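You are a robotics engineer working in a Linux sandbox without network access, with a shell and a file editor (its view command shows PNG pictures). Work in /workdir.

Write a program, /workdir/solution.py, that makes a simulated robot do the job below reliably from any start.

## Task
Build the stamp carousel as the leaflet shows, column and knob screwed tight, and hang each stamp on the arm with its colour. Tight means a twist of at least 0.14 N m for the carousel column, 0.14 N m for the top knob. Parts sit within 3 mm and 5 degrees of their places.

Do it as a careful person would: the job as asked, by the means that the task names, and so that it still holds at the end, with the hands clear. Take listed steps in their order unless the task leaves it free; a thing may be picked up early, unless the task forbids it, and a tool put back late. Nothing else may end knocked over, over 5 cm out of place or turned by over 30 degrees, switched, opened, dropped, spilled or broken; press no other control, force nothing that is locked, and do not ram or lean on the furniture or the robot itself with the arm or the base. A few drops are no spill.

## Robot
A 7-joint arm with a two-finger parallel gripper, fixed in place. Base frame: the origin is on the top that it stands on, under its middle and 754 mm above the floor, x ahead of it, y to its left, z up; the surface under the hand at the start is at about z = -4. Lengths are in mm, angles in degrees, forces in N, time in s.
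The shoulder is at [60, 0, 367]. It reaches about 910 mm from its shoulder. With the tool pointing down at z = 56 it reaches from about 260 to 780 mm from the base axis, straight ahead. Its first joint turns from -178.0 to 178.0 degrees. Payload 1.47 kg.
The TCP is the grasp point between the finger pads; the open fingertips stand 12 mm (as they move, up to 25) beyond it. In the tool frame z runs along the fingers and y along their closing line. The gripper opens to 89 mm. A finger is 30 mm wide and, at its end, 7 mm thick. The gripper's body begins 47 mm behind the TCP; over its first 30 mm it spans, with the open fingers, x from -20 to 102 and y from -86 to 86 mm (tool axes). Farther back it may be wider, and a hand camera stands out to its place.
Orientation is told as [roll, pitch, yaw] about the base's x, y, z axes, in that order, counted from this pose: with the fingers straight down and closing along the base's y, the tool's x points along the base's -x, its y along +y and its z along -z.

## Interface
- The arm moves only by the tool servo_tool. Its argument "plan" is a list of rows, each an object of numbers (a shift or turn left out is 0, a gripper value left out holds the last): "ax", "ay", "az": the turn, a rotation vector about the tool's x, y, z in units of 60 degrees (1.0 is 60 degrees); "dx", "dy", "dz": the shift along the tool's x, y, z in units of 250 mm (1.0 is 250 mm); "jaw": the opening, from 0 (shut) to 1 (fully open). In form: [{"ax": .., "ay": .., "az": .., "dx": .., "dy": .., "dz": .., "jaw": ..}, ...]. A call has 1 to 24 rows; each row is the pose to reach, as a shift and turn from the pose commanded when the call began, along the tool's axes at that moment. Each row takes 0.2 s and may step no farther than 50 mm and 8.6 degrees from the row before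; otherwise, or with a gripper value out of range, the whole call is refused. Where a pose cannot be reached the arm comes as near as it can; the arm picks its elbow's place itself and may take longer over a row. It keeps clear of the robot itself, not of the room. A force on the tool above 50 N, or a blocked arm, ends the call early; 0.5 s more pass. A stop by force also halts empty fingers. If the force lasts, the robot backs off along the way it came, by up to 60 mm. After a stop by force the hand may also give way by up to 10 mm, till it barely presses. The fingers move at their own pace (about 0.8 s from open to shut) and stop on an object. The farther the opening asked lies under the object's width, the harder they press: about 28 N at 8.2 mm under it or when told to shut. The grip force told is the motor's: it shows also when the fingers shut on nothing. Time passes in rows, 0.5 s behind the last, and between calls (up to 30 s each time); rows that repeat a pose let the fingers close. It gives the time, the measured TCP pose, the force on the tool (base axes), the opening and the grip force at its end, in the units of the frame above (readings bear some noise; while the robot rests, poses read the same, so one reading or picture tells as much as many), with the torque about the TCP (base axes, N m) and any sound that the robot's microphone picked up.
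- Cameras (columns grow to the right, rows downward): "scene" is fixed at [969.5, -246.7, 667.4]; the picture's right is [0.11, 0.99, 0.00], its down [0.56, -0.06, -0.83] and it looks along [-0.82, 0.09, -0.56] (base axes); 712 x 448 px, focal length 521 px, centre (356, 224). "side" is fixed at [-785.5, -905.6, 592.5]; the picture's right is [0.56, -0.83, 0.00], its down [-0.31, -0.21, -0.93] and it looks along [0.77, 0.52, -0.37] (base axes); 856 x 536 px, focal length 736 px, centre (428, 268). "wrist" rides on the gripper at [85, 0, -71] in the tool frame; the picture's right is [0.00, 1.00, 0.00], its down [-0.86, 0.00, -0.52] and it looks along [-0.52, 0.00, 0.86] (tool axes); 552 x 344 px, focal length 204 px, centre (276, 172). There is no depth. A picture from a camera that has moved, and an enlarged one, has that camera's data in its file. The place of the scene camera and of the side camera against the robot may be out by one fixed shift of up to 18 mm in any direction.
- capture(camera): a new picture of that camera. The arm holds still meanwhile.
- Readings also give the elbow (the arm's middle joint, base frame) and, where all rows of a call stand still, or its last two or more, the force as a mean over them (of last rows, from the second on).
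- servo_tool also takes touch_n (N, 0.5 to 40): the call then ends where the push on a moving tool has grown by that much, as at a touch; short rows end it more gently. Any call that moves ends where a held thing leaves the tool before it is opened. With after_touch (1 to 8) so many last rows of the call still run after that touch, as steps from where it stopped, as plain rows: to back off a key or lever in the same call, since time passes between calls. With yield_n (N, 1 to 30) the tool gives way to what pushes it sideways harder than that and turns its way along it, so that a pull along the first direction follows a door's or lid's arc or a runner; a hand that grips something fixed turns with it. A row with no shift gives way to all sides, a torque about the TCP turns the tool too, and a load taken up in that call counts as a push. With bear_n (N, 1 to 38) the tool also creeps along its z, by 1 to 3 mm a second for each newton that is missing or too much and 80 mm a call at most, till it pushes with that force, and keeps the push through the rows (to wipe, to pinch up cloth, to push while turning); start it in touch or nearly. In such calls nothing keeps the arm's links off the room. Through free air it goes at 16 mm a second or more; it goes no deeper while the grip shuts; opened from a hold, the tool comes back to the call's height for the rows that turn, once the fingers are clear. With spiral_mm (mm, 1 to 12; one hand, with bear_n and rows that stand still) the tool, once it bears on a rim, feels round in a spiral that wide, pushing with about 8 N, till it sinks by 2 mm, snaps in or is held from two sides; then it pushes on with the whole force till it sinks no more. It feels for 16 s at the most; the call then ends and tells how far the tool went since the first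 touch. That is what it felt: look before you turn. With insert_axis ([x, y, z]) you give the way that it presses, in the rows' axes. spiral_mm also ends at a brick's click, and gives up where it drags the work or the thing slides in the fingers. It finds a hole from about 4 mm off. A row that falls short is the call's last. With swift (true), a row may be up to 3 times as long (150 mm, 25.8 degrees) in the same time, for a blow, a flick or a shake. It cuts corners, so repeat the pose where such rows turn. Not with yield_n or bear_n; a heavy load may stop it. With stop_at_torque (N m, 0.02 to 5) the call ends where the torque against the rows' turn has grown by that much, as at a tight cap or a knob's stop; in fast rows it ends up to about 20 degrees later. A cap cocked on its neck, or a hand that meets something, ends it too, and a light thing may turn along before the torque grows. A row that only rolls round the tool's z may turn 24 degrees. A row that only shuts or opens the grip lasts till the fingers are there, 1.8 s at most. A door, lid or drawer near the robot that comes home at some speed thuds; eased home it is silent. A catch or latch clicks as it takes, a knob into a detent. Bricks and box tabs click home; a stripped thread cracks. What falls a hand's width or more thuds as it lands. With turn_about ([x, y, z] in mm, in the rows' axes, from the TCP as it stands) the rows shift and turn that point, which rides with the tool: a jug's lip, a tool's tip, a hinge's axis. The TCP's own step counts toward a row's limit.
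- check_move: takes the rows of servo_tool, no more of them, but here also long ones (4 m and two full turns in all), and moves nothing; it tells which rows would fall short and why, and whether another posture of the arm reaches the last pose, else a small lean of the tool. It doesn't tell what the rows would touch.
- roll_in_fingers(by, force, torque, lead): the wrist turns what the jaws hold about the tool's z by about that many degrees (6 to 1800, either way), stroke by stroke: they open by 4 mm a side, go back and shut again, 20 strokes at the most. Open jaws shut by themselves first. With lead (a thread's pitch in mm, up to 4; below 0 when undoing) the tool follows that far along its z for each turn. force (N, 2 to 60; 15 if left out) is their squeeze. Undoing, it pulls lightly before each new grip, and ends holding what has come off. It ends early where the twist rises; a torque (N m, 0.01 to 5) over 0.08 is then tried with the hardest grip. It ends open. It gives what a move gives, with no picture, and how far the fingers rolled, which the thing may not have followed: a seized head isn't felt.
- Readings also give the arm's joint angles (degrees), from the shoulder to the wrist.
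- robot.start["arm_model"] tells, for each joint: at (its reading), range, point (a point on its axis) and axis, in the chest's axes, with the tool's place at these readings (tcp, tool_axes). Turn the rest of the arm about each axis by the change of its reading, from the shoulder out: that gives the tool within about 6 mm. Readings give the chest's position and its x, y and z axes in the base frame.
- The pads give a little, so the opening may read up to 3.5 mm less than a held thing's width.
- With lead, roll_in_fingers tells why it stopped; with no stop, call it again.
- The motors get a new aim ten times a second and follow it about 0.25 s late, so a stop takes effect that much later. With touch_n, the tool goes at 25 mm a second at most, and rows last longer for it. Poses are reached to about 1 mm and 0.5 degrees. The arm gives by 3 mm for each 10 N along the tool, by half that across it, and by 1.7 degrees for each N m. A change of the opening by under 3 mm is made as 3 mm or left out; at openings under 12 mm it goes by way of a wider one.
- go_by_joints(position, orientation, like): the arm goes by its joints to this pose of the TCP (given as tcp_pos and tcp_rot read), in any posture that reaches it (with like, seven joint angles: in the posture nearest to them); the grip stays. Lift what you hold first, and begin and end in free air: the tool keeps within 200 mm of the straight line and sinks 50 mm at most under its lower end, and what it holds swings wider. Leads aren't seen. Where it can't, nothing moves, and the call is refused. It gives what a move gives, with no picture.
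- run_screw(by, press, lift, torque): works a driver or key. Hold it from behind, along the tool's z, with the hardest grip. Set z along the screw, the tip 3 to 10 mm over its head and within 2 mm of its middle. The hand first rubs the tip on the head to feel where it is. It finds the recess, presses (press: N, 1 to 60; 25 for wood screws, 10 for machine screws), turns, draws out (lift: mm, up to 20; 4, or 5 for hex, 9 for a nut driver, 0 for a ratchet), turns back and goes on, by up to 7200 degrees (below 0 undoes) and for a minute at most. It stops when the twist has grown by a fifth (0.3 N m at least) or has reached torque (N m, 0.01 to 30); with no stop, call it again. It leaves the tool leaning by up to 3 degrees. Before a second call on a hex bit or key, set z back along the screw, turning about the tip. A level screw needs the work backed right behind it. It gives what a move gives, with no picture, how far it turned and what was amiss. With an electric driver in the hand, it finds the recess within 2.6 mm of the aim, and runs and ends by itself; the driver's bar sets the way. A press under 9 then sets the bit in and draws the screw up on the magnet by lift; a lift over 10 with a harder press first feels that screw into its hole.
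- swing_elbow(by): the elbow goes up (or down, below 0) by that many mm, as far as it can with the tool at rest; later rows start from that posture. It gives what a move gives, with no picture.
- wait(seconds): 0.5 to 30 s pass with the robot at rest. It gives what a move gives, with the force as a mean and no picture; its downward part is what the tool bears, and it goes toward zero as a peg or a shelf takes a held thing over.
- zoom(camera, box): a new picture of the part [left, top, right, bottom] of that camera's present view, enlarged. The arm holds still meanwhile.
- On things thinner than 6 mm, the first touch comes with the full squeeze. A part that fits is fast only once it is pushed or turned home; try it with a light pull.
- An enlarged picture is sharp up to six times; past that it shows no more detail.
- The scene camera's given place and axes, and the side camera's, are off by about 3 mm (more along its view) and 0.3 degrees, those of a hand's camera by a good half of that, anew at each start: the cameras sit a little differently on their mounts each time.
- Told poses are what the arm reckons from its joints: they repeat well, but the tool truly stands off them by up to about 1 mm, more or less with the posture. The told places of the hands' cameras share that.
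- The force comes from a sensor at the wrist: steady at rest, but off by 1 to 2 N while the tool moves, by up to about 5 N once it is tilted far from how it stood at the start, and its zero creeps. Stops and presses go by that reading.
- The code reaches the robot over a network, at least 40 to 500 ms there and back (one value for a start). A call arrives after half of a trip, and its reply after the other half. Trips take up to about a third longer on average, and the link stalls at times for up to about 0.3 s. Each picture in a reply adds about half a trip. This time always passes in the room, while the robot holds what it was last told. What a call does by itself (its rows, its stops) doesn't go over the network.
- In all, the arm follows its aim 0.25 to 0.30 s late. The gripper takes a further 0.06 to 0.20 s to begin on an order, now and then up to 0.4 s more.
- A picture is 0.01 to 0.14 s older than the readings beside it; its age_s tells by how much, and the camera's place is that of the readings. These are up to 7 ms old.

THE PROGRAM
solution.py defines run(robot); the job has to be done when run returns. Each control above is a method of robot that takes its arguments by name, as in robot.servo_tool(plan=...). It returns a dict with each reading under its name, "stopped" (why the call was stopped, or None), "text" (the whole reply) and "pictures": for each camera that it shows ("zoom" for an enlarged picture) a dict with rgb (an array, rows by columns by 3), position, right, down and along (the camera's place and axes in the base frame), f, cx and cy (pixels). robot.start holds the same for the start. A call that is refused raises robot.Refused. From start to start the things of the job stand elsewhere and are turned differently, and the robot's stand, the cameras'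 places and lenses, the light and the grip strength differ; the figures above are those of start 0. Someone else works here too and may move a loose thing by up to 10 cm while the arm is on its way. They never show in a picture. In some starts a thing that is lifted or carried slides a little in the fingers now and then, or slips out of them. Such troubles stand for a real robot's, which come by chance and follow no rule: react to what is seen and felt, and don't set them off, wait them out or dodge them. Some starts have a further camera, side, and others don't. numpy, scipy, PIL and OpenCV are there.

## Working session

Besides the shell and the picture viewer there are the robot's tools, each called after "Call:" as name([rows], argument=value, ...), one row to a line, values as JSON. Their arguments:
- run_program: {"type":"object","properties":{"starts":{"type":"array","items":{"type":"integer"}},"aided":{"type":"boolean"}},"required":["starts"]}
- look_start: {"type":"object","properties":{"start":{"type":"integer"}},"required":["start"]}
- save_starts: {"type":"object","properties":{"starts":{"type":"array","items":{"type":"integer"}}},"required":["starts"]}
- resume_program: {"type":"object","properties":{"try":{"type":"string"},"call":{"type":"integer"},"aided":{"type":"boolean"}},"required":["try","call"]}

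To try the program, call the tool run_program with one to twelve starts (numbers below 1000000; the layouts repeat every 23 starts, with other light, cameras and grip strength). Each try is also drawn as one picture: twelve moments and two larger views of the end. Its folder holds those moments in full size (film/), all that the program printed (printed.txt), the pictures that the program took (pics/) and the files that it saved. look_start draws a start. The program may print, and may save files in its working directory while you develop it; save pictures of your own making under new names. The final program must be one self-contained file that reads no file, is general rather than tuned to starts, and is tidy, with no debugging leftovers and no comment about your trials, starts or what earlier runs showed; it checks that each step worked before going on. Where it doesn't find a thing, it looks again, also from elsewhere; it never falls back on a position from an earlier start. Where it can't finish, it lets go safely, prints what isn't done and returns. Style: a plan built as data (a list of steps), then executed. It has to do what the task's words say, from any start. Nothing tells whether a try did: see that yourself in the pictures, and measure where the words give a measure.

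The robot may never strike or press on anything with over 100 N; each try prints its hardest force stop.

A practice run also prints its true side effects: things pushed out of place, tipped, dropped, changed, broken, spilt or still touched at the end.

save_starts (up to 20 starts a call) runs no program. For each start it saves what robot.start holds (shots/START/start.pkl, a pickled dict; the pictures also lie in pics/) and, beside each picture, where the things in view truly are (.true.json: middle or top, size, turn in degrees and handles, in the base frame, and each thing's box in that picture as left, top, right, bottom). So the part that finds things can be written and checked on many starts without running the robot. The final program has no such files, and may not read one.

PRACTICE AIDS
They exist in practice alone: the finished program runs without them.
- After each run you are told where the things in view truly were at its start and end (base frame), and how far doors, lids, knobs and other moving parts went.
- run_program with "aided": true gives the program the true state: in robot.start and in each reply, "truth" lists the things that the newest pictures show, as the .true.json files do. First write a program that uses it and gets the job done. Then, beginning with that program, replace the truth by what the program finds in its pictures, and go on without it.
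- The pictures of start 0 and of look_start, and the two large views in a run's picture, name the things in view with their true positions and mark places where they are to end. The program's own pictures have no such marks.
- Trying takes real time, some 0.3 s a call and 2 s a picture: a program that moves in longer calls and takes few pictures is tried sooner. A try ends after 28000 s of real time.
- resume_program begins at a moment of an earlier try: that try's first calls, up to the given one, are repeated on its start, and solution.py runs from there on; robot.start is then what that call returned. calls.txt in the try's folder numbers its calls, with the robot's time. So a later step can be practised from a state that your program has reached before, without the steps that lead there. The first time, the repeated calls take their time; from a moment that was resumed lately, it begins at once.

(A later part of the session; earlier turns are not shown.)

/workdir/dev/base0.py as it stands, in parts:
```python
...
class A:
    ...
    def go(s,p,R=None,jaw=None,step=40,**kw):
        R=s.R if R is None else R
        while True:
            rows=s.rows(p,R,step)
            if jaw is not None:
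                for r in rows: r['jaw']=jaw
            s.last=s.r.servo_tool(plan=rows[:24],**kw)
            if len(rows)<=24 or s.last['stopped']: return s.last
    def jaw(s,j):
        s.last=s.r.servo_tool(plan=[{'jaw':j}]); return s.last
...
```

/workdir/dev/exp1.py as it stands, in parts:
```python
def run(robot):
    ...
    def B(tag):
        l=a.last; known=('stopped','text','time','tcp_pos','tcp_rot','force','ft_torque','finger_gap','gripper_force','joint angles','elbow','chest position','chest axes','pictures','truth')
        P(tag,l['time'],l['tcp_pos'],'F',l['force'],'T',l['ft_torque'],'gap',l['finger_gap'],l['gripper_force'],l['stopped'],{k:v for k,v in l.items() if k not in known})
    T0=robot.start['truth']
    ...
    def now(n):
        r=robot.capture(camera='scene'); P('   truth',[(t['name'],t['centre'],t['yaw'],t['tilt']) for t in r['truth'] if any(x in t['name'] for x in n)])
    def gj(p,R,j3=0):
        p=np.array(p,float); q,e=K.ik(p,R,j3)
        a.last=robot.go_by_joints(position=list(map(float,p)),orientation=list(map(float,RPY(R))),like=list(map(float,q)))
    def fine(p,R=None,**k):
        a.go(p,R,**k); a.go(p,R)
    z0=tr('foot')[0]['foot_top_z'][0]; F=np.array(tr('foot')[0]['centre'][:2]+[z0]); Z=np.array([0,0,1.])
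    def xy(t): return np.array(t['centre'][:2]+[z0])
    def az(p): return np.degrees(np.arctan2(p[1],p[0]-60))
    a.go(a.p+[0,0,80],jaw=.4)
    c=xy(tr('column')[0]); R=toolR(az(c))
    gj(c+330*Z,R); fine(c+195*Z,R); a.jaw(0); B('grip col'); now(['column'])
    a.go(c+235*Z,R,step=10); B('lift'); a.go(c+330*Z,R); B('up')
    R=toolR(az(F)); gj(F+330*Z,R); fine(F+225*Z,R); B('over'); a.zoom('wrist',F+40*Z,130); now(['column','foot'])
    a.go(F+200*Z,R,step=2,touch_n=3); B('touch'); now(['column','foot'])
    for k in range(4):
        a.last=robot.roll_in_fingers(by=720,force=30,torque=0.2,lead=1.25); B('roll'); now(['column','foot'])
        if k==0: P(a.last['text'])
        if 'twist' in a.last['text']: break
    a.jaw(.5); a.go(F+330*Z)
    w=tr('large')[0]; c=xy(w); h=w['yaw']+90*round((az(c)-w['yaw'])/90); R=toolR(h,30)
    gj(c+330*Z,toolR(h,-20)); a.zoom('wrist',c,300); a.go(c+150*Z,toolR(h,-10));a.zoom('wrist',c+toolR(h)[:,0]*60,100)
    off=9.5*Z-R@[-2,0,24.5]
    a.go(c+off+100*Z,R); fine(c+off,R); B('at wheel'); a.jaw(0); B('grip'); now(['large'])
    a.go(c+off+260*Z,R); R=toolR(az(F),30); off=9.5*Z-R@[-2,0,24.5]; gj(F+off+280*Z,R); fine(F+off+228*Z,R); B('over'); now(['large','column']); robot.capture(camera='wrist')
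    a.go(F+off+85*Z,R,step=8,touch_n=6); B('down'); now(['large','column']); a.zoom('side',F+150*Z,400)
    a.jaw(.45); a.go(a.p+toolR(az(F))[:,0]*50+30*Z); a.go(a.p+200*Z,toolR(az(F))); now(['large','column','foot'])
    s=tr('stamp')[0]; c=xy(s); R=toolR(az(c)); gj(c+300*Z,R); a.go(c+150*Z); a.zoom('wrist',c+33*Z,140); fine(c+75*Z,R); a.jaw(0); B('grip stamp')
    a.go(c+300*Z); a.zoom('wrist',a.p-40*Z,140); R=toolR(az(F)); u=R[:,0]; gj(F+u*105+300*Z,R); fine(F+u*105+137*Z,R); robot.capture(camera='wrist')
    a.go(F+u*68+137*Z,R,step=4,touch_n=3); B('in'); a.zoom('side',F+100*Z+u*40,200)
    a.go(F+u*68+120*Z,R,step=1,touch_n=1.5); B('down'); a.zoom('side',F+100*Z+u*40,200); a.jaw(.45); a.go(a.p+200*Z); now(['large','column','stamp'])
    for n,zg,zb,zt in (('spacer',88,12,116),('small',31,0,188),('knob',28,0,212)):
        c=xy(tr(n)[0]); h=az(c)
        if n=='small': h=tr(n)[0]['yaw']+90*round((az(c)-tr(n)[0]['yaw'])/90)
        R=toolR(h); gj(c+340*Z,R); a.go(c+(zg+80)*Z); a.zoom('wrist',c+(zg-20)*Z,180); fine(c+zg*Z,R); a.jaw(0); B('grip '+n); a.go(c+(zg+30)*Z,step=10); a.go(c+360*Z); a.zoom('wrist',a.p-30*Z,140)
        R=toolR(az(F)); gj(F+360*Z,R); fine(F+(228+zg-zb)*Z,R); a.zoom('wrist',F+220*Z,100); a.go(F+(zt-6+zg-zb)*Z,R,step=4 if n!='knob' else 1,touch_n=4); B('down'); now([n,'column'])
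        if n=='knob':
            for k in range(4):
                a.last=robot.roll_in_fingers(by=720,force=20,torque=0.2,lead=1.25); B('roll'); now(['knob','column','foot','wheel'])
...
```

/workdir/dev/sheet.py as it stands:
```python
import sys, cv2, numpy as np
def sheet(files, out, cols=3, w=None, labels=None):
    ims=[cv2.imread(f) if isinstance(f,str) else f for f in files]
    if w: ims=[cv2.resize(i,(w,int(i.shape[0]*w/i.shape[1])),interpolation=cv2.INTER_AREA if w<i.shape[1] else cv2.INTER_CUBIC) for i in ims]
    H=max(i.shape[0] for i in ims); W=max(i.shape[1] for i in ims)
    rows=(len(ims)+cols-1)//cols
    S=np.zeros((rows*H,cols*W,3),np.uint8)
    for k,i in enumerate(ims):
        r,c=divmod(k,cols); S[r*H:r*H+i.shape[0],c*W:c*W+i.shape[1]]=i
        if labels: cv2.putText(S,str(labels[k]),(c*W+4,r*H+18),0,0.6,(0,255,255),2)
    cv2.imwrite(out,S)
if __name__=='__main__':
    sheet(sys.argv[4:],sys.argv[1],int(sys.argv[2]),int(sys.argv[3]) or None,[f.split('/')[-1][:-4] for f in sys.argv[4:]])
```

Call:
run_program(starts=[7], aided=true)

```text
start 7: the program ran to its end; ended at 460 s after 143 calls; force stops 0; side effects: none; picture: runs/006_start7/film.png
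truly, at the start (base frame, mm): carousel foot middle [298.0, -76.0, 5.0], turned -82.0 degrees; spacer tube middle [263.0, 301.0, 39.0], turned -79.0 degrees; round stamp middle [269.0, -272.0, 25.0], turned 133.0 degrees; round stamp middle [243.0, -534.0, 25.0], turned 151.0 degrees; round stamp middle [438.0, -493.0, 25.0], turned -152.0 degrees; round stamp middle [324.0, -375.0, 25.0], turned -146.0 degrees; large wheel middle [229.0, 138.0, 2.0], turned -63.0 degrees; round stamp middle [415.0, -369.0, 25.0], turned 151.0 degrees; round stamp middle [181.0, -133.0, 25.0], turned 4.0 degrees; round stamp middle [344.0, -221.0, 25.0], turned 42.0 degrees; round stamp middle [138.0, -269.0, 25.0], turned -146.0 degrees; small wheel middle [470.0, -231.0, 2.0], turned 58.0 degrees; carousel column middle [204.0, 290.0, 103.0], turned -79.0 degrees; top knob middle [114.0, 306.0, 2.0], turned 29.0 degrees; neighbouring cable flap middle [647.0, -253.0, 31.0], turned to 92.1 degrees (shut 0.0, open 105.0)
truly, at the end (base frame, mm): carousel foot middle [301.0, -93.0, 5.0], turned 141.0 degrees; spacer tube middle [264.0, 17.0, 0.0], turned -50.0 degrees; round stamp middle [445.0, -162.0, 6.0], turned 123.0 degrees; round stamp middle [243.0, -534.0, 25.0], turned 151.0 degrees; round stamp middle [438.0, -493.0, 25.0], turned -152.0 degrees; round stamp middle [324.0, -375.0, 25.0], turned -146.0 degrees; large wheel middle [394.0, -17.0, 3.0], turned 118.0 degrees; round stamp middle [415.0, -369.0, 25.0], turned 151.0 degrees; round stamp middle [181.0, -133.0, 25.0], turned 4.0 degrees; round stamp middle [344.0, -221.0, 25.0], turned 42.0 degrees; round stamp middle [138.0, -269.0, 25.0], turned -146.0 degrees; small wheel middle [320.0, -13.0, 15.0],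 turned 12.0 degrees; carousel column middle [301.0, -93.0, 111.0], turned -102.0 degrees; top knob middle [295.0, -48.0, 16.0], turned 156.0 degrees; leaflet middle [486.0, 242.0, 124.0], turned -82.0 degrees
truly, parts that move: neighbouring cable flap turns from 0 (shut) to 105 (open) degrees: 92.1 at the start, 92.1 to 92.1 on the way, 92.1 at the end
```

```bash
cd /workdir && cat $(ls -d runs/* | tail -1)/log.txt | cut -c1-420
```

```text
grip col 9.1 [203.7, 290.2, 186.1] F [-0.1, 0.1, 0.2] T [0.11, -0.03, 0.0] gap 10.0 28.0 None {'mean force': [-0.01, -0.06, 0.03], "joints allow a turn about the tool's z of": [200.0, -220.0]}
   truth [('carousel column', [204.0, 290.0, 103.0], -79.0, 0)]
lift 11.2 [203.7, 290.0, 225.8] F [-0.1, 0.0, -1.7] T [0.0, -0.01, 0.0] gap 10.0 27.8 None {"joints allow a turn about the tool's z of": [200.0, -220.0]}
up 12.6 [203.3, 289.2, 320.4] F [-0.3, 0.0, -1.8] T [0.0, -0.05, 0.0] gap 10.0 27.9 None {"joints allow a turn about the tool's z of": [200.0, -240.0]}
over 17.7 [298.1, -75.6, 216.0] F [-0.1, 0.0, -1.6] T [0.0, -0.02, 0.0] gap 10.0 27.7 None {"joints allow a turn about the tool's z of": [90.0, -220.0]}
   truth [('carousel foot', [298.0, -76.0, 5.0], -82.0, 0), ('carousel column', [298.0, -76.0, 133.0], -161.0, 0)]
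touch 21.9 [298.0, -76.1, 198.6] F [0.4, -0.3, -2.9] T [0.01, -0.06, 0.02] gap 10.0 28.1 stopped in row 11: the force on the tool changed by as much as was asked; the commanded pose now lies on the row's line, as far along as the tool got {"joints allow a turn about the tool's z of": [220.0, -220.0], 'stopped in row 11': "the force on the tool changed by as much as was asked; the commanded pose now lies on the row's 
   truth [('carousel foot', [298.0, -76.0, 5.0], -82.0, 0), ('carousel column', [298.0, -76.0, 116.0], -162.0, 0)]
roll 65.5 [299.2, -76.5, 196.0] F [-0.1, 0.0, -0.4] T [0.01, -0.01, -0.01] gap 16.0 0.0 None {'mean force': [-0.03, -0.12, -0.78], 'fingers rolled': 720.0, 'strokes': 4}
   truth [('carousel foot', [298.0, -76.0, 5.0], -82.0, 0), ('carousel column', [298.0, -76.0, 113.0], -159.0, 0)]
time: 65.5
tcp_pos: [299.2, -76.5, 196.0]
tcp_rot: [0.2, -0.3, -17.0]
force: [-0.1, 0.0, -0.4]
mean force: [-0.03, -0.12, -0.78]
ft_torque: [0.01, -0.01, -0.01]
finger_gap: 16.0
gripper_force: 0.0
joint angles: [-35.7, -34.7, 21.5, 169.7, 17.7, 44.2, 166.4]
elbow: [-30.9, 88.9, 636.0]
chest position: [0.2, 0.2, 367.0]
chest axes: [[1.0, 0.0, 0.0], [0.0, 1.0, 0.0], [0.0, 0.0, 1.0]]
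fingers rolled: 720.0
strokes: 4
roll 150.5 [297.1, -76.7, 199.7] F [-0.1, -0.2, -0.5] T [0.04, -0.01, -0.01] gap 37.2 0.1 None {'mean force': [-0.63, -0.53, -0.6], 'fingers rolled': 647.0, 'strokes': 6}
   truth [('carousel foot', [300.0, -65.0, 5.0], -147.0, 0), ('carousel column', [300.0, -65.0, 111.0], -29.0, 0)]
roll 225.5 [300.6, -73.2, 198.8] F [-0.2, 0.0, -0.4] T [0.01, -0.01, -0.02] gap 36.0 0.1 it turns too hard, or the strokes slip, at about 0.15 N m {'mean force': [-0.15, -0.12, -0.44], 'fingers rolled': 304.0, 'strokes': 8}
   truth [('carousel foot', [298.0, -74.0, 5.0], 172.0, 0), ('carousel column', [298.0, -74.0, 111.0], -71.0, 0)]
roll 285.7 [303.0, -80.8, 198.9] F [0.0, 0.3, -0.2] T [-0.04, 0.01, -0.02] gap 36.0 0.1 it turns too hard, or the strokes slip, at about 0.15 N m {'mean force': [-0.1, 0.28, -0.16], 'fingers rolled': 255.0, 'strokes': 5}
   truth [('carousel foot', [301.0, -93.0, 5.0], 141.0, 0), ('carousel column', [301.0, -93.0, 111.0], -102.0, 0)]
at wheel 301.3 [241.2, 143.8, 20.5] F [-0.4, -0.2, -0.3] T [0.01, -0.02, -0.01] gap 44.0 0.0 None {"joints allow a turn about the tool's z of": [140.0, -230.0]}
grip 302.9 [241.2, 143.8, 20.6] F [-0.4, -0.3, -0.4] T [0.02, -0.02, -0.02] gap 24.0 28.0 None {'mean force': [-0.47, -0.26, -0.45], "joints allow a turn about the tool's z of": [140.0, -230.0]}
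   truth [('large wheel', [230.0, 138.0, 2.0], -63.0, 0)]
over 311.9 [310.3, -80.1, 248.3] F [-0.6, 0.0, -0.5] T [0.01, -0.05, -0.03] gap 24.0 28.2 None {"joints allow a turn about the tool's z of": [170.0, -170.0]}
   truth [('large wheel', [298.0, -76.0, 229.0], -108.0, 0), ('carousel column', [301.0, -93.0, 111.0], -102.0, 0)]
down 314.4 [310.4, -80.0, 241.1] F [-0.6, 0.1, -0.1] T [0.01, -0.02, -0.02] gap 24.0 27.5 stopped in row 2: the force on the tool changed by as much as was asked; the commanded pose now lies on the row's line, as far along as the tool got {"joints allow a turn about the tool's z of": [170.0, -170.0], 'stopped in row 2': "the force on the tool changed by as much as was asked; the commanded pose now lies on the row's l
   truth [('large wheel', [298.0, -76.0, 222.0], -108.0, 1), ('carousel column', [301.0, -93.0, 111.0], -102.0, 0)]
   truth [('carousel foot', [301.0, -93.0, 5.0], 141.0, 0), ('large wheel', [384.0, -14.0, 2.0], 113.0, 180), ('carousel column', [301.0, -93.0, 111.0], -102.0, 0)]
grip stamp 328.2 [269.1, -271.5, 66.1] F [-0.4, -0.4, -0.2] T [0.05, -0.03, -0.01] gap 22.8 27.8 None {'mean force': [-0.4, -0.28, -0.04], "joints allow a turn about the tool's z of": [220.0, -230.0]}
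in 339.1 [362.1, -97.3, 128.5] F [-0.2, -0.4, -0.6] T [0.06, -0.01, -0.01] gap 22.8 28.0 None {"joints allow a turn about the tool's z of": [170.0, -170.0]}
down 344.0 [362.6, -96.5, 110.5] F [0.3, -0.3, -0.9] T [0.05, 0.07, 0.0] gap 22.8 27.7 None {"joints allow a turn about the tool's z of": [170.0, -170.0]}
   truth [('round stamp', [445.0, -162.0, 6.0], 123.0, 98), ('round stamp', [243.0, -534.0, 25.0], 151.0, 0), ('round stamp', [438.0, -493.0, 25.0], -152.0, 0), ('round stamp', [324.0, -375.0, 25.0], -146.0, 0), ('large wheel', [386.0, -14.0, 2.0], 116.0, 180), ('round stamp', [415.0, -369.0, 25.0], 151.0, 0), ('round stamp', [181.0, -133.0, 25.0], 4.0, 0), ('round stamp', [344.0, -221.0, 25.0], 42.0, 0), ('round sta
grip spacer 357.0 [263.1, 300.7, 78.8] F [-0.2, 0.0, -0.1] T [0.06, -0.02, -0.01] gap 17.6 27.8 None {'mean force': [-0.15, -0.09, -0.28], "joints allow a turn about the tool's z of": [220.0, -220.0]}
down 371.8 [297.7, -75.6, 237.8] F [-0.3, 0.1, 0.6] T [-0.03, 0.02, -0.01] gap 17.6 27.5 stopped in row 17: the force on the tool changed by as much as was asked; the commanded pose now lies on the row's line, as far along as the tool got {"joints allow a turn about the tool's z of": [50.0, -230.0], 'stopped in row 17': "the force on the tool changed by as much as was asked; the commanded pose now lies on the row's l
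   truth [('spacer tube', [297.0, -75.0, 198.0], -153.0, 0), ('carousel column', [301.0, -93.0, 111.0], -102.0, 0)]
grip small 385.7 [469.7, -231.3, 21.6] F [0.0, -0.3, -0.2] T [0.02, 0.03, -0.01] gap 24.0 27.9 None {'mean force': [0.02, -0.36, -0.25], "joints allow a turn about the tool's z of": [220.0, -220.0]}
down 398.9 [298.7, -76.4, 241.8] F [-0.6, -0.2, 0.2] T [0.0, -0.03, -0.01] gap 24.0 28.3 stopped in row 4: the force on the tool changed by as much as was asked; the commanded pose now lies on the row's line, as far along as the tool got {"joints allow a turn about the tool's z of": [40.0, -230.0], 'stopped in row 4': "the force on the tool changed by as much as was asked; the commanded pose now lies on the row's lin
   truth [('small wheel', [299.0, -76.0, 223.0], 72.0, 0), ('carousel column', [301.0, -93.0, 111.0], -102.0, 0)]
grip knob 412.5 [113.5, 306.2, 18.3] F [-0.3, 0.0, 0.0] T [0.0, -0.01, 0.0] gap 28.0 28.0 None {'mean force': [-0.3, 0.02, 0.02], "joints allow a turn about the tool's z of": [140.0, -140.0]}
down 427.0 [298.1, -76.0, 238.6] F [-0.6, 0.7, 0.0] T [0.01, 0.0, 0.0] gap 28.0 27.8 stopped in row 12: the force on the tool changed by as much as was asked; the commanded pose now lies on the row's line, as far along as the tool got {"joints allow a turn about the tool's z of": [50.0, -230.0], 'stopped in row 12': "the force on the tool changed by as much as was asked; the commanded pose now lies on the row's line,
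   truth [('carousel column', [301.0, -93.0, 111.0], -102.0, 0), ('top knob', [298.0, -76.0, 222.0], -69.0, 0)]
roll 446.0 [297.6, -77.9, 237.6] F [-0.1, 0.1, -0.7] T [-0.01, 0.01, 0.0] gap 0.0 22.3 the grip shut on nothing {'mean force': [-0.17, 0.06, -0.56], 'heard': 'thud', 'fingers rolled': 0.0, 'strokes': 1}
   truth [('carousel foot', [301.0, -93.0, 5.0], 141.0, 0), ('large wheel', [394.0, -17.0, 3.0], 118.0, 177), ('small wheel', [320.0, -13.0, 15.0], 12.0, 13), ('carousel column', [301.0, -93.0, 111.0], -102.0, 0), ('top knob', [295.0, -48.0, 16.0], 156.0, 180)]
roll 448.8 [297.6, -77.9, 237.6] F [-0.2, 0.0, -0.6] T [0.01, 0.0, 0.0] gap 0.0 22.9 the jaws are shut, and hold nothing {'mean force': [-0.14, 0.08, -0.55], 'fingers rolled': 0.0, 'strokes': 0}
   truth [('carousel foot', [301.0, -93.0, 5.0], 141.0, 0), ('large wheel', [394.0, -17.0, 3.0], 118.0, 177), ('small wheel', [320.0, -13.0, 15.0], 12.0, 13), ('carousel column', [301.0, -93.0, 111.0], -102.0, 0), ('top knob', [295.0, -48.0, 16.0], 156.0, 180)]
roll 451.5 [297.6, -78.0, 237.6] F [-0.1, 0.1, -0.6] T [-0.01, 0.02, 0.0] gap 0.0 22.9 the jaws are shut, and hold nothing {'mean force': [-0.14, 0.12, -0.53], 'fingers rolled': 0.0, 'strokes': 0}
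   truth [('carousel foot', [301.0, -93.0, 5.0], 141.0, 0), ('large wheel', [394.0, -17.0, 3.0], 118.0, 177), ('small wheel', [320.0, -13.0, 15.0], 12.0, 13), ('carousel column', [301.0, -93.0, 111.0], -102.0, 0), ('top knob', [295.0, -48.0, 16.0], 156.0, 180)]
roll 454.5 [297.6, -77.9, 237.6] F [-0.2, 0.0, -0.5] T [0.01, 0.0, -0.01] gap 0.0 22.4 the jaws are shut, and hold nothing {'mean force': [-0.15, 0.14, -0.55], 'fingers rolled': 0.0, 'strokes': 0}
   truth [('carousel foot', [301.0, -93.0, 5.0], 141.0, 0), ('large wheel', [394.0, -17.0, 3.0], 118.0, 177), ('small wheel', [320.0, -13.0, 15.0], 12.0, 13), ('carousel column', [301.0, -93.0, 111.0], -102.0, 0), ('top knob', [295.0, -48.0, 16.0], 156.0, 180)]
```

```bash
cd /workdir && sed -n 12,19p runs/006_start7/calls.txt | cut -c1-100; cat > dev/exp2.py <<'EOF'
def run(robot):
    a=A(robot); L=open('log.txt','w'); Z=np.array([0,0,1.])
    def P(*x): print(*x,file=L,flush=True)
    def B(tag):
        l=a.last
        P(tag,l['time'],l['tcp_pos'],l['tcp_rot'][2],'F',l['force'],'T',l['ft_torque'],'gap',l['finger_gap'],l['gripper_force'],(l['stopped'] or '')[:60],l.get('heard',''),[(t['centre'],t['yaw'],t['tilt']) for t in l['truth'] if 'carousel' in t['name']])
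    def S(plan,**k): a.last=robot.servo_tool(plan=plan,**k)
    def turn(by,step=20,lead=0,**k):
        n=int(np.ceil(abs(by)/step)); S([{'az':by/60*i/n,'dz':lead*by/360/250*i/n} for i in range(1,n+1)],**k)
    robot.capture(camera='scene')
    turn(150,8,1.25,stop_at_torque=0.08); B('first')
    for k in range(8):
        a.jaw(.22); turn(-300,24); B('back'); a.jaw(0); 
        try: turn(300,20,1.25,stop_at_torque=0.08)
        except robot.Refused as e: P(e); turn(300,20,0,stop_at_torque=0.08)
        B('stroke')
        if a.last['stopped']: break
    a.jaw(.22); turn(-60,24); a.go(a.p-40*Z,step=2,touch_n=3); B('palm')
    a.jaw(0); B('grip')
    S([{'dz':4/250},{'dz':4/250},{'dz':4/250}]); B('press')
    for k in range(14):
        turn(1.5); B('t')
    for k in range(4): a.last=robot.wait(seconds=.5); B('w')
    for k in range(10):
        turn(-1); B('u')
EOF
cat dev/base0.py dev/kin0.py dev/exp2.py > solution.py
```

```text
12 18.0 s capture
13 18.4 s zoom
14 18.9 s capture
15 21.9 s servo_tool
16 22.2 s capture
17 65.5 s roll_in_fingers
18 65.8 s capture
19 150.5 s roll_in_fingers
```

Call:
resume_program(try="006_start7", call=16, aided=true)

```text
start 7: the program ran to its end; ended at 110 s after 51 calls; force stops 0; side effects: car column is still touched; picture: runs/007_start7/film.png
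truly, at the start (base frame, mm): carousel foot middle [298.0, -76.0, 5.0], turned -82.0 degrees; spacer tube middle [263.0, 301.0, 39.0], turned -79.0 degrees; round stamp middle [269.0, -272.0, 25.0], turned 133.0 degrees; round stamp middle [243.0, -534.0, 25.0], turned 151.0 degrees; round stamp middle [438.0, -493.0, 25.0], turned -152.0 degrees; round stamp middle [324.0, -375.0, 25.0], turned -146.0 degrees; large wheel middle [229.0, 138.0, 2.0], turned -63.0 degrees; round stamp middle [415.0, -369.0, 25.0], turned 151.0 degrees; round stamp middle [181.0, -133.0, 25.0], turned 4.0 degrees; round stamp middle [344.0, -221.0, 25.0], turned 42.0 degrees; round stamp middle [138.0, -269.0, 25.0], turned -146.0 degrees; small wheel middle [470.0, -231.0, 2.0], turned 58.0 degrees; carousel column middle [204.0, 290.0, 103.0], turned -79.0 degrees; top knob middle [114.0, 306.0, 2.0], turned 29.0 degrees; neighbouring cable flap middle [647.0, -253.0, 31.0], turned to 92.1 degrees (shut 0.0, open 105.0)
truly, at the end (base frame, mm): carousel foot middle [298.0, -77.0, 5.0], turned -81.0 degrees; spacer tube middle [262.0, 301.0, 39.0], turned -79.0 degrees; round stamp middle [269.0, -272.0, 25.0], turned 133.0 degrees; round stamp middle [243.0, -534.0, 25.0], turned 151.0 degrees; round stamp middle [438.0, -493.0, 25.0], turned -152.0 degrees; round stamp middle [324.0, -375.0, 25.0], turned -146.0 degrees; large wheel middle [229.0, 138.0, 2.0], turned -63.0 degrees; round stamp middle [415.0, -369.0, 25.0], turned 151.0 degrees; round stamp middle [181.0, -133.0, 25.0], turned 4.0 degrees; round stamp middle [344.0, -221.0, 25.0], turned 42.0 degrees; round stamp middle [138.0, -269.0, 25.0], turned -146.0 degrees; small wheel middle [470.0, -231.0, 2.0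], turned 58.0 degrees; carousel column middle [298.0, -77.0, 111.0], turned 25.0 degrees; top knob middle [114.0, 306.0, 2.0], turned 29.0 degrees; leaflet middle [487.0, 242.0, 124.0], turned -82.0 degrees; neighbouring cable flap middle [647.0, -253.0, 31.0], turned to 92.1 degrees (shut 0.0, open 105.0)
truly, parts that move: neighbouring cable flap turns from 0 (shut) to 105 (open) degrees: 92.1 at the start, 92.1 to 92.1 on the way, 92.1 at the end
```

```bash
cd /workdir && cat $(ls -d runs/* | tail -1)/log.txt | sed 's/\.0\b//g; s/, /,/g' | cut -c1-260
```

```text
first 27.5 [299,-76.2,198.3] 12.1 F [2.7,-1.2,-4.4] T [-0.05,-0.06,0.02] gap 10 28.1   [([298,-76,5],-82,0),([298,-76,115],49,0)]
back 32.5 [298.4,-75.9,197.7] -47.5 F [-0.1,0.3,-0.5] T [-0.03,-0.01,0] gap 19.2 0   [([298,-76,5],-82,0),([298,-76,115],48,0)]
stroke 38.6 [297.9,-76.7,197.4] 12.5 F [-0.1,-0.3,-0.1] T [0.01,-0.03,-0.03] gap 10 27.2   [([298,-76,5],-82,0),([298,-76,114],112,0)]
back 43.4 [298,-76.1,197.7] -47.3 F [-0.2,0,-0.3] T [0.01,-0.03,-0.01] gap 19.2 0.1   [([298,-76,5],-82,0),([298,-76,114],112,0)]
stroke 49.9 [298.1,-76.5,196.8] 12.3 F [-0.4,-0.3,0] T [0.01,0.03,-0.04] gap 10 27.9   [([298,-76,5],-82,0),([298,-76,113],177,0)]
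back 54.6 [297.9,-76.1,195.9] -47.4 F [-0.2,0,-0.5] T [0.01,-0.02,-0.01] gap 19.2 0.2   [([298,-76,5],-82,0),([298,-76,113],177,0)]
stroke 60.6 [298.2,-76.4,194.7] 12.5 F [-0.5,-1.2,0.2] T [0.04,-0.07,-0.03] gap 10 28.2   [([298,-76,5],-82,0),([298,-76,112],-121,0)]
back 65.5 [298.2,-76.1,195.1] -47.4 F [-0.3,-0.2,-0.6] T [0.04,-0.03,0] gap 19.2 0.1   [([298,-76,5],-82,0),([298,-76,112],-121,0)]
stroke 70.2 [298.6,-76.4,194.2] 89.6 F [0.6,-0.9,-0.3] T [0,-0.03,-0.03] gap 10 28.3 stopped in row 13: the torque grew by the amount asked; the   [([298,-76,5],-82,0),([298,-76,111],36,0)]
palm 77.2 [298.1,-76.1,165.6] 149.8 F [-0.6,0.2,0.6] T [-0.01,-0.02,-0.01] gap 19.2 0 stopped in row 17: the force on the tool changed by as much   [([298,-76,5],-82,0),([298,-76,111],36,0)]
grip 78.6 [298.1,-76.4,165.6] 149.8 F [-0.5,-1.5,-0.2] T [-0.03,0.02,-0.02] gap 10 27.9   [([298,-76,5],-82,0),([298,-76,111],36,0)]
press 80 [298.2,-76.5,165.6] 149.8 F [-3.2,0.2,9.5] T [0.15,0.44,0] gap 10 27.8   [([298,-76,5],-82,0),([298,-76,111],36,0)]
t 81.1 [298.4,-76.5,165.5] 148.6 F [-7.4,0.8,14.8] T [-0.04,-0.33,0.11] gap 10 27.7   [([298,-76,5],-82,0),([298,-76,111],35,0)]
t 82.1 [298.3,-76.1,165.5] 147.3 F [-2.3,0.6,8.4] T [0.13,0.23,0.1] gap 10 27.9   [([298,-76,5],-82,0),([298,-76,111],34,0)]
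t 83.1 [298.6,-76,165.5] 145.7 F [-5.1,-1.4,9.9] T [0.12,0.05,0.12] gap 10 28.1   [([298,-76,5],-82,0),([298,-76,111],32,0)]
t 84.2 [299.1,-76,165.7] 144 F [-9.5,1.5,15.3] T [0.01,-0.15,0.07] gap 10 27.8   [([298,-75,5],-83,0),([298,-75,112],30,0)]
t 85.2 [298.8,-76,165.6] 142.6 F [-2.7,1.7,9.5] T [-0.04,0.08,0.18] gap 10 27.7   [([298,-75,5],-83,0),([298,-75,111],29,0)]
t 86.2 [298.8,-76,165.6] 141.4 F [-2,2.1,10.1] T [0,0.2,0.19] gap 10 27.4   [([298,-75,5],-83,0),([298,-75,111],28,0)]
t 87.3 [299,-76,165.6] 139.6 F [-3.8,4.2,11.3] T [0.08,0.12,0.2] gap 10 27.9   [([298,-75,5],-83,0),([298,-75,111],26,0)]
t 88.3 [298.9,-76,165.6] 138.2 F [-2.2,2.9,10.2] T [0.1,0.16,0.22] gap 10 27.7   [([298,-75,5],-83,0),([298,-75,111],25,0)]
t 89.4 [298.9,-76,165.6] 137 F [-2.4,3,10.2] T [0.1,0.08,0.23] gap 10 28.6   [([298,-75,5],-83,0),([298,-75,111],24,0)]
t 90.4 [298.9,-76,165.6] 135.2 F [-2.3,2.9,10.1] T [0.11,0.11,0.24] gap 10 28.2   [([298,-75,5],-83,0),([298,-75,111],22,0)]
t 91.4 [298.9,-76,165.6] 133.8 F [-2.1,3.1,10.1] T [0.07,0.14,0.23] gap 10 27.5   [([298,-75,5],-83,0),([298,-75,111],21,0)]
t 92.5 [298.9,-76,165.6] 132.3 F [-2.5,2.9,9.9] T [0.05,0.09,0.23] gap 10 27.9   [([298,-75,5],-83,0),([298,-75,111],19,0)]
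t 93.5 [298.9,-76,165.6] 130.9 F [-2.1,2.7,10.2] T [0.05,0.16,0.23] gap 10 27.8   [([298,-75,5],-83,0),([298,-75,111],18,0)]
t 94.6 [299,-76,165.6] 129.5 F [-2.2,2.3,10] T [0.07,0.14,0.27] gap 10 27.8   [([298,-75,5],-83,0),([298,-75,111],17,0)]
w 95.9 [299,-76,165.6] 129.4 F [-2.1,2.4,9.9] T [0.07,0.14,0.2] gap 10 27.6   [([298,-75,5],-83,0),([298,-75,111],17,0)]
w 97.2 [299,-76,165.6] 129.3 F [-2.2,2.6,10] T [0.07,0.13,0.16] gap 10 28   [([298,-75,5],-83,0),([298,-75,111],17,0)]
w 98.5 [299,-76,165.6] 129.2 F [-2.1,2.6,9.9] T [0.07,0.15,0.13] gap 10 27.8   [([298,-75,5],-83,0),([298,-75,111],17,0)]
w 99.8 [299,-76,165.6] 129.2 F [-2.1,2.7,10] T [0.05,0.15,0.12] gap 10 28   [([298,-75,5],-83,0),([298,-75,111],17,0)]
u 100.8 [299,-76,165.6] 129.4 F [-2,3.3,10.1] T [0.06,0.15,-0.21] gap 10 27.6   [([298,-75,5],-83,0),([298,-75,111],17,0)]
u 101.8 [299,-76.1,165.6] 130.3 F [-3.8,4.7,12] T [-0.16,-0.21,-0.25] gap 10 28.4   [([298,-75,5],-83,0),([298,-75,111],18,0)]
u 102.8 [298.9,-76.3,165.6] 131.3 F [-2.6,-0.9,8.4] T [-0.02,0.15,-0.09] gap 10 28.5   [([298,-76,5],-82,0),([298,-76,111],19,0)]
u 103.9 [299,-76.5,165.4] 132.3 F [-4,-1.4,9.7] T [0,0.39,-0.17] gap 10 27.9   [([298,-76,5],-82,0),([298,-76,111],20,0)]
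u 104.9 [299.2,-77,165.4] 133.2 F [-7.6,-1.5,14.9] T [-0.02,-0.26,-0.2] gap 10 27.9   [([298,-77,5],-82,0),([298,-77,111],21,0)]
u 105.9 [299.3,-77.1,165.4] 134.3 F [-3.2,-2.1,9.6] T [0.07,0.22,-0.14] gap 10 27.9   [([298,-77,5],-81,0),([298,-77,111],22,0)]
u 106.9 [299.5,-77.2,165.4] 135 F [-2.4,-1.5,8.8] T [-0.04,-0.07,-0.25] gap 10 27.8   [([298,-77,5],-81,0),([298,-77,111],23,0)]
u 107.9 [299.5,-77.2,165.4] 136 F [-4.1,-4.6,9.4] T [-0.08,-0.1,-0.25] gap 10 28.3   [([298,-77,5],-81,0),([298,-77,111],23,0)]
u 109 [299.5,-77.2,165.5] 137.1 F [-2.7,-1.5,9.2] T [-0.04,-0.11,-0.25] gap 10 27.4   [([298,-77,5],-81,0),([298,-77,111],24,0)]
u 110 [299.4,-77.1,165.5] 138.2 F [-3.3,-4.6,9.4] T [-0.01,0.15,-0.24] gap 10 27.9   [([298,-77,5],-81,0),([298,-77,111],25,0)]
```

```bash
cd /workdir && python3 - <<'EOF'
s=open('dev/exp1.py').read()
i=s.index("    a.go(a.p+[0,0,80],jaw=.4)"); j=s.index("    a.jaw(.5); a.go(F+330*Z)")
s=s[:i]+"""    def S(plan,**k): a.last=robot.servo_tool(plan=plan,**k)
    def turn(by,step=20,lead=0,**k):
        n=int(np.ceil(abs(by)/step)); S([{'az':by/60*i/n,'dz':lead*by/360/250*i/n} for i in range(1,n+1)],**k)
"""+s[j:]
s=s.replace("""            for k in range(4):
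                a.last=robot.roll_in_fingers(by=720,force=20,torque=0.2,lead=1.25); B('roll'); now(['knob','column','foot','wheel'])
                if 'twist' in a.last['text']: break
""","""            turn(150,8,1.25,stop_at_torque=0.08); B('first'); now(['knob','foot'])
            for k in range(8):
                a.jaw(.45); turn(-300,24); a.jaw(0); turn(300,20,1.25,stop_at_torque=0.08); B('stroke'); now(['knob','foot'])
                if a.last['stopped']: break
            a.jaw(.45); turn(-60,24); a.jaw(0); S([{'dz':5/250}]*3); B('press')
            turn(48,2,stop_at_torque=0.25); B('tight'); now(['knob','column','foot','wheel']); S([{'dz':-5/250}]*3)
""").replace("l['stopped'],{k:v for k,v in l.items() if k not in known})","(l['stopped'] or '')[:30],l.get('heard',''))").replace("now(['large','column','stamp'])","now(['large','column']); P([t for t in a.last['truth'] if 'stamp' in t['name']][0])").replace("(t['name'],t['centre']","(t['name'][-6:],t['centre']")
open('dev/exp3.py','w').write(s)
EOF
cat dev/base0.py dev/kin0.py dev/exp3.py > solution.py
```

```text
(no output)
```

Call:
resume_program(try="007_start7", call=67, aided=true)

```text
start 7: the program crashed; ended at 116 s after 3 calls; force stops 0; side effects: none; picture: runs/008_start7/film.png
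truly, at the start (base frame, mm): carousel foot middle [298.0, -76.0, 5.0], turned -82.0 degrees; spacer tube middle [263.0, 301.0, 39.0], turned -79.0 degrees; round stamp middle [269.0, -272.0, 25.0], turned 133.0 degrees; round stamp middle [243.0, -534.0, 25.0], turned 151.0 degrees; round stamp middle [438.0, -493.0, 25.0], turned -152.0 degrees; round stamp middle [324.0, -375.0, 25.0], turned -146.0 degrees; large wheel middle [229.0, 138.0, 2.0], turned -63.0 degrees; round stamp middle [415.0, -369.0, 25.0], turned 151.0 degrees; round stamp middle [181.0, -133.0, 25.0], turned 4.0 degrees; round stamp middle [344.0, -221.0, 25.0], turned 42.0 degrees; round stamp middle [138.0, -269.0, 25.0], turned -146.0 degrees; small wheel middle [470.0, -231.0, 2.0], turned 58.0 degrees; carousel column middle [204.0, 290.0, 103.0], turned -79.0 degrees; top knob middle [114.0, 306.0, 2.0], turned 29.0 degrees; neighbouring cable flap middle [647.0, -253.0, 31.0], turned to 92.1 degrees (shut 0.0, open 105.0)
truly, at the end (base frame, mm): carousel foot middle [298.0, -77.0, 5.0], turned -81.0 degrees; spacer tube middle [262.0, 301.0, 39.0], turned -79.0 degrees; round stamp middle [269.0, -272.0, 25.0], turned 133.0 degrees; round stamp middle [243.0, -534.0, 25.0], turned 151.0 degrees; round stamp middle [438.0, -493.0, 25.0], turned -152.0 degrees; round stamp middle [324.0, -375.0, 25.0], turned -146.0 degrees; large wheel middle [229.0, 138.0, 2.0], turned -63.0 degrees; round stamp middle [415.0, -369.0, 25.0], turned 151.0 degrees; round stamp middle [181.0, -133.0, 25.0], turned 4.0 degrees; round stamp middle [344.0, -221.0, 25.0], turned 42.0 degrees; round stamp middle [138.0, -269.0, 25.0], turned -146.0 degrees; small wheel middle [470.0, -231.0, 2.0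], turned 58.0 degrees; carousel column middle [298.0, -77.0, 111.0], turned 25.0 degrees; top knob middle [114.0, 306.0, 2.0], turned 29.0 degrees; peg board middle [262.0, 301.0, 7.0], turned -79.0 degrees; leaflet middle [487.0, 242.0, 124.0], turned -82.0 degrees
truly, parts that move: neighbouring cable flap turns from 0 (shut) to 105 (open) degrees: 92.1 at the start, 92.1 to 92.1 on the way, 92.1 at the end
Traceback (most recent call last):
  File "solution.py", line 87, in run
    gj(c+330*Z,toolR(h,-20)); a.zoom('wrist',c,300); a.go(c+150*Z,toolR(h,-10));a.zoom('wrist',c+toolR(h)[:,0]*60,100)
                              ~~~~~~^^^^^^^^^^^^^^^
  File "solution.py", line 31, in zoom
    p=s.cams[cam]
      ~~~~~~^^^^^
KeyError: 'wrist'
```

```bash
cd /workdir && R=$(ls -d runs/* | tail -1); cat $R/log.txt | sed 's/\.0\b//g; s/, /,/g' | cut -c1-200; python3 dev/sheet.py dev/a.png 4 480 $(ls $R/pics/*zoom*.png | tail -19)
```

```text
ls: cannot access 'runs/008_start7/pics/*zoom*.png': No such file or directory
Traceback (most recent call last):
  File "/workdir/dev/sheet.py", line 13, in <module>
    sheet(sys.argv[4:],sys.argv[1],int(sys.argv[2]),int(sys.argv[3]) or None,[f.split('/')[-1][:-4] for f in sys.argv[4:]])
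    ~~~~~^^^^^^^^^^^^^^^^^^^^^^^^^^^^^^^^^^^^^^^^^^^^^^^^^^^^^^^^^^^^^^^^^^^^^^^^^^^^^^^^^^^^^^^^^^^^^^^^^^^^^^^^^^^^^^^^^^
  File "/workdir/dev/sheet.py", line 5, in sheet
    H=max(i.shape[0] for i in ims); W=max(i.shape[1] for i in ims)
ValueError: max() iterable argument is empty
```

```bash
cd /workdir && python3 - <<'EOF'
s=open('dev/base0.py').read()
s=s.replace("""        p=s.cams[cam]
        if cam=='wrist': p=s.r.capture(camera='wrist')['pictures']['wrist']""","""        if cam=='wrist' or cam not in s.cams: s.cams[cam]=s.r.capture(camera=cam)['pictures'][cam]
        p=s.cams[cam]""")
open('dev/base0.py','w').write(s)
EOF
cat dev/base0.py dev/kin0.py dev/exp3.py > solution.py
```

```text
(no output)
```

Call:
resume_program(try="007_start7", call=67, aided=true)

```text
start 7: the program ran to its end; ended at 370 s after 156 calls; force stops 0; side effects: none; picture: runs/009_start7/film.png
truly, at the start (base frame, mm): carousel foot middle [298.0, -76.0, 5.0], turned -82.0 degrees; spacer tube middle [263.0, 301.0, 39.0], turned -79.0 degrees; round stamp middle [269.0, -272.0, 25.0], turned 133.0 degrees; round stamp middle [243.0, -534.0, 25.0], turned 151.0 degrees; round stamp middle [438.0, -493.0, 25.0], turned -152.0 degrees; round stamp middle [324.0, -375.0, 25.0], turned -146.0 degrees; large wheel middle [229.0, 138.0, 2.0], turned -63.0 degrees; round stamp middle [415.0, -369.0, 25.0], turned 151.0 degrees; round stamp middle [181.0, -133.0, 25.0], turned 4.0 degrees; round stamp middle [344.0, -221.0, 25.0], turned 42.0 degrees; round stamp middle [138.0, -269.0, 25.0], turned -146.0 degrees; small wheel middle [470.0, -231.0, 2.0], turned 58.0 degrees; carousel column middle [204.0, 290.0, 103.0], turned -79.0 degrees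; top knob middle [114.0, 306.0, 2.0], turned 29.0 degrees; neighbouring cable flap middle [647.0, -253.0, 31.0], turned to 92.1 degrees (shut 0.0, open 105.0)
truly, at the end (base frame, mm): carousel foot middle [298.0, -75.0, 5.0], turned -86.0 degrees; spacer tube middle [298.0, -75.0, 145.0], turned 180.0 degrees; round stamp middle [356.0, -102.0, 75.0], turned 164.0 degrees; round stamp middle [243.0, -534.0, 25.0], turned 151.0 degrees; round stamp middle [438.0, -493.0, 25.0], turned -152.0 degrees; round stamp middle [324.0, -375.0, 25.0], turned -146.0 degrees; large wheel middle [298.0, -76.0, 98.0], turned -114.0 degrees; round stamp middle [415.0, -369.0, 25.0], turned 151.0 degrees; round stamp middle [181.0, -133.0, 25.0], turned 4.0 degrees; round stamp middle [344.0, -221.0, 25.0], turned 42.0 degrees; round stamp middle [138.0, -269.0, 25.0], turned -146.0 degrees; small wheel middle [298.0, -76.0, 192.0], turned 68.0 degrees; carousel column middle [298.0, -75.0, 111.0], turned 19.0 degrees; top knob middle [298.0, -75.0, 214.0], turned -69.0 degrees; leaflet middle [487.0, 242.0, 124.0], turned -82.0 degrees
truly, parts that move: neighbouring cable flap turns from 0 (shut) to 105 (open) degrees: 92.1 at the start, 92.1 to 92.1 on the way, 92.1 at the end
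```

```bash
cd /workdir && R=$(ls -d runs/* | tail -1); cat $R/log.txt | sed 's/\.0\b//g; s/, /,/g' | cut -c1-170; python3 dev/sheet.py dev/a.png 4 480 $(ls $R/pics/*zoom*.png | tail -19)
```

```text
at wheel 124.7 [241,144.9,21.3] F [-0.4,-0.1,-0.6] T [0,0.02,-0.01] gap 44 0.1  
grip 126.7 [241.4,145.2,21.6] F [-0.5,-0.3,-0.5] T [0.02,-0.03,-0.02] gap 24 28.2  
   truth [(' wheel',[229,139,2],-63,0)]
over 135.6 [311.7,-80.7,248.3] F [-0.2,-0.2,-0.7] T [0.04,0.01,-0.03] gap 24 27.9  
   truth [(' wheel',[298,-76,228],-108,0),('column',[298,-77,111],25,0)]
down 142.9 [311.7,-81.2,116.7] F [-0.4,-0.1,-0.3] T [0.03,0.02,-0.02] gap 24 28.1 stopped in row 18: the force o 
   truth [(' wheel',[298,-77,97],-108,0),('column',[298,-77,111],25,0)]
   truth [('l foot',[298,-77,5],-81,0),(' wheel',[299,-77,97],-108,0),('column',[298,-77,111],25,0)]
grip stamp 158.9 [269.3,-272.4,66.8] F [-0.2,-0.1,-0.4] T [-0.01,-0.03,-0.01] gap 22.8 28.2  
in 170.5 [362.5,-98,129.1] F [0,0.1,-0.4] T [-0.01,0.01,-0.01] gap 22.8 28.2  
down 174.5 [362.5,-97.9,117.6] F [-0.5,0.3,-0.3] T [-0.03,0.01,-0.01] gap 22.8 27.9 stopped in row 14: the force o 
   truth [(' wheel',[298,-77,98],-108,2),('column',[298,-77,111],25,0)]
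{'name': 'round stamp','centre': [361,-97,75],'size': [36,36,67],'yaw': 169,'tilt': 5,'foot_top_z': [40,110]}
grip spacer 188.6 [261.8,302.4,78.8] F [0,-0.1,-0.6] T [0,-0.02,-0.01] gap 17.6 27.8  
down 204.4 [298.2,-77,220.3] F [0.8,0,-0.6] T [0.05,-0.03,-0.01] gap 17.6 27.7 stopped in row 21: the force o 
   truth [('r tube',[298,-77,181],-157,1),('column',[298,-77,111],25,0)]
grip small 216.8 [469.8,-230.8,21.8] F [0,-0.2,-0.8] T [0.03,0.01,-0.01] gap 24 28  
down 230.6 [298.1,-77.2,210.8] F [-0.5,0.2,0.1] T [0.01,0.01,-0.01] gap 24 28.4 stopped in row 12: the force o 
   truth [(' wheel',[299,-77,191],73,1),('column',[298,-77,111],25,0)]
grip knob 244.2 [114.3,307.6,20.1] F [-0.2,-0.2,-0.5] T [0.03,-0.03,-0.02] gap 28 28.4  
down 258.1 [299.4,-77.4,240.6] F [0.4,-0.2,0] T [0.02,-0.04,-0.01] gap 28 28.1 stopped in row 10: the force o 
   truth [('column',[298,-77,111],25,0),('p knob',[298,-77,222],-68,0)]
first 264.4 [298.6,-77.4,240.1] F [0.2,0,-0.4] T [0.04,0.03,-0.01] gap 28 27.6  
   truth [('l foot',[298,-77,5],-81,0),('p knob',[298,-77,221],142,0)]
stroke 276.6 [297.2,-77.9,239.2] F [-4.2,-1.5,2] T [-0.02,0.01,0.01] gap 27.6 28.7  
   truth [('l foot',[297,-78,5],-83,0),('p knob',[297,-78,220],-158,0)]
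stroke 289.2 [297.3,-77.3,237.5] F [-3.2,0.7,-0.5] T [0,0.03,0.01] gap 27.6 27.9  
   truth [('l foot',[296,-77,5],-84,0),('p knob',[297,-77,219],-98,0)]
stroke 300.9 [297.8,-77,236.9] F [-1,-0.3,-0.3] T [0.01,0,0.01] gap 28 27.6  
   truth [('l foot',[296,-77,5],-84,0),('p knob',[296,-77,218],-37,0)]
stroke 313.1 [298,-76.7,235.8] F [-3.8,2.2,2] T [-0.01,-0.01,0.01] gap 27.6 27.7  
   truth [('l foot',[296,-76,5],-85,0),('p knob',[296,-77,217],22,0)]
stroke 326.1 [298.3,-76.4,234.7] F [0.3,3.2,-0.2] T [0,-0.05,0.02] gap 27.6 28.1  
   truth [('l foot',[296,-76,5],-85,0),('p knob',[296,-77,216],83,0)]
stroke 338.5 [298.3,-76.3,234.6] F [1,3.3,0.4] T [0.11,-0.05,0.01] gap 27.6 28.3  
   truth [('l foot',[296,-76,5],-85,0),('p knob',[296,-76,215],143,0)]
stroke 349.4 [297.4,-75.2,233.8] F [-0.3,3.8,-0.3] T [0.12,-0.06,-0.1] gap 27.6 28.1 stopped in row 11: the torque  
   truth [('l foot',[297,-76,5],-87,0),('p knob',[298,-76,214],-52,0)]
press 355.6 [298,-76.4,234.3] F [-6.1,2.4,12.3] T [0.08,0.16,-0.02] gap 28 27.6  
tight 362.8 [298.9,-76.8,233.2] F [-0.2,-0.2,0.2] T [0.01,0.06,-0.1] gap 27.6 27.3 stopped in row 17: the torque  
   truth [('l foot',[297,-76,5],-87,0),(' wheel',[297,-76,98],-115,2),(' wheel',[298,-76,192],67,1),('column',[297,-76,111],19,0),('p knob',[297,-76,214],-69,0)]
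```

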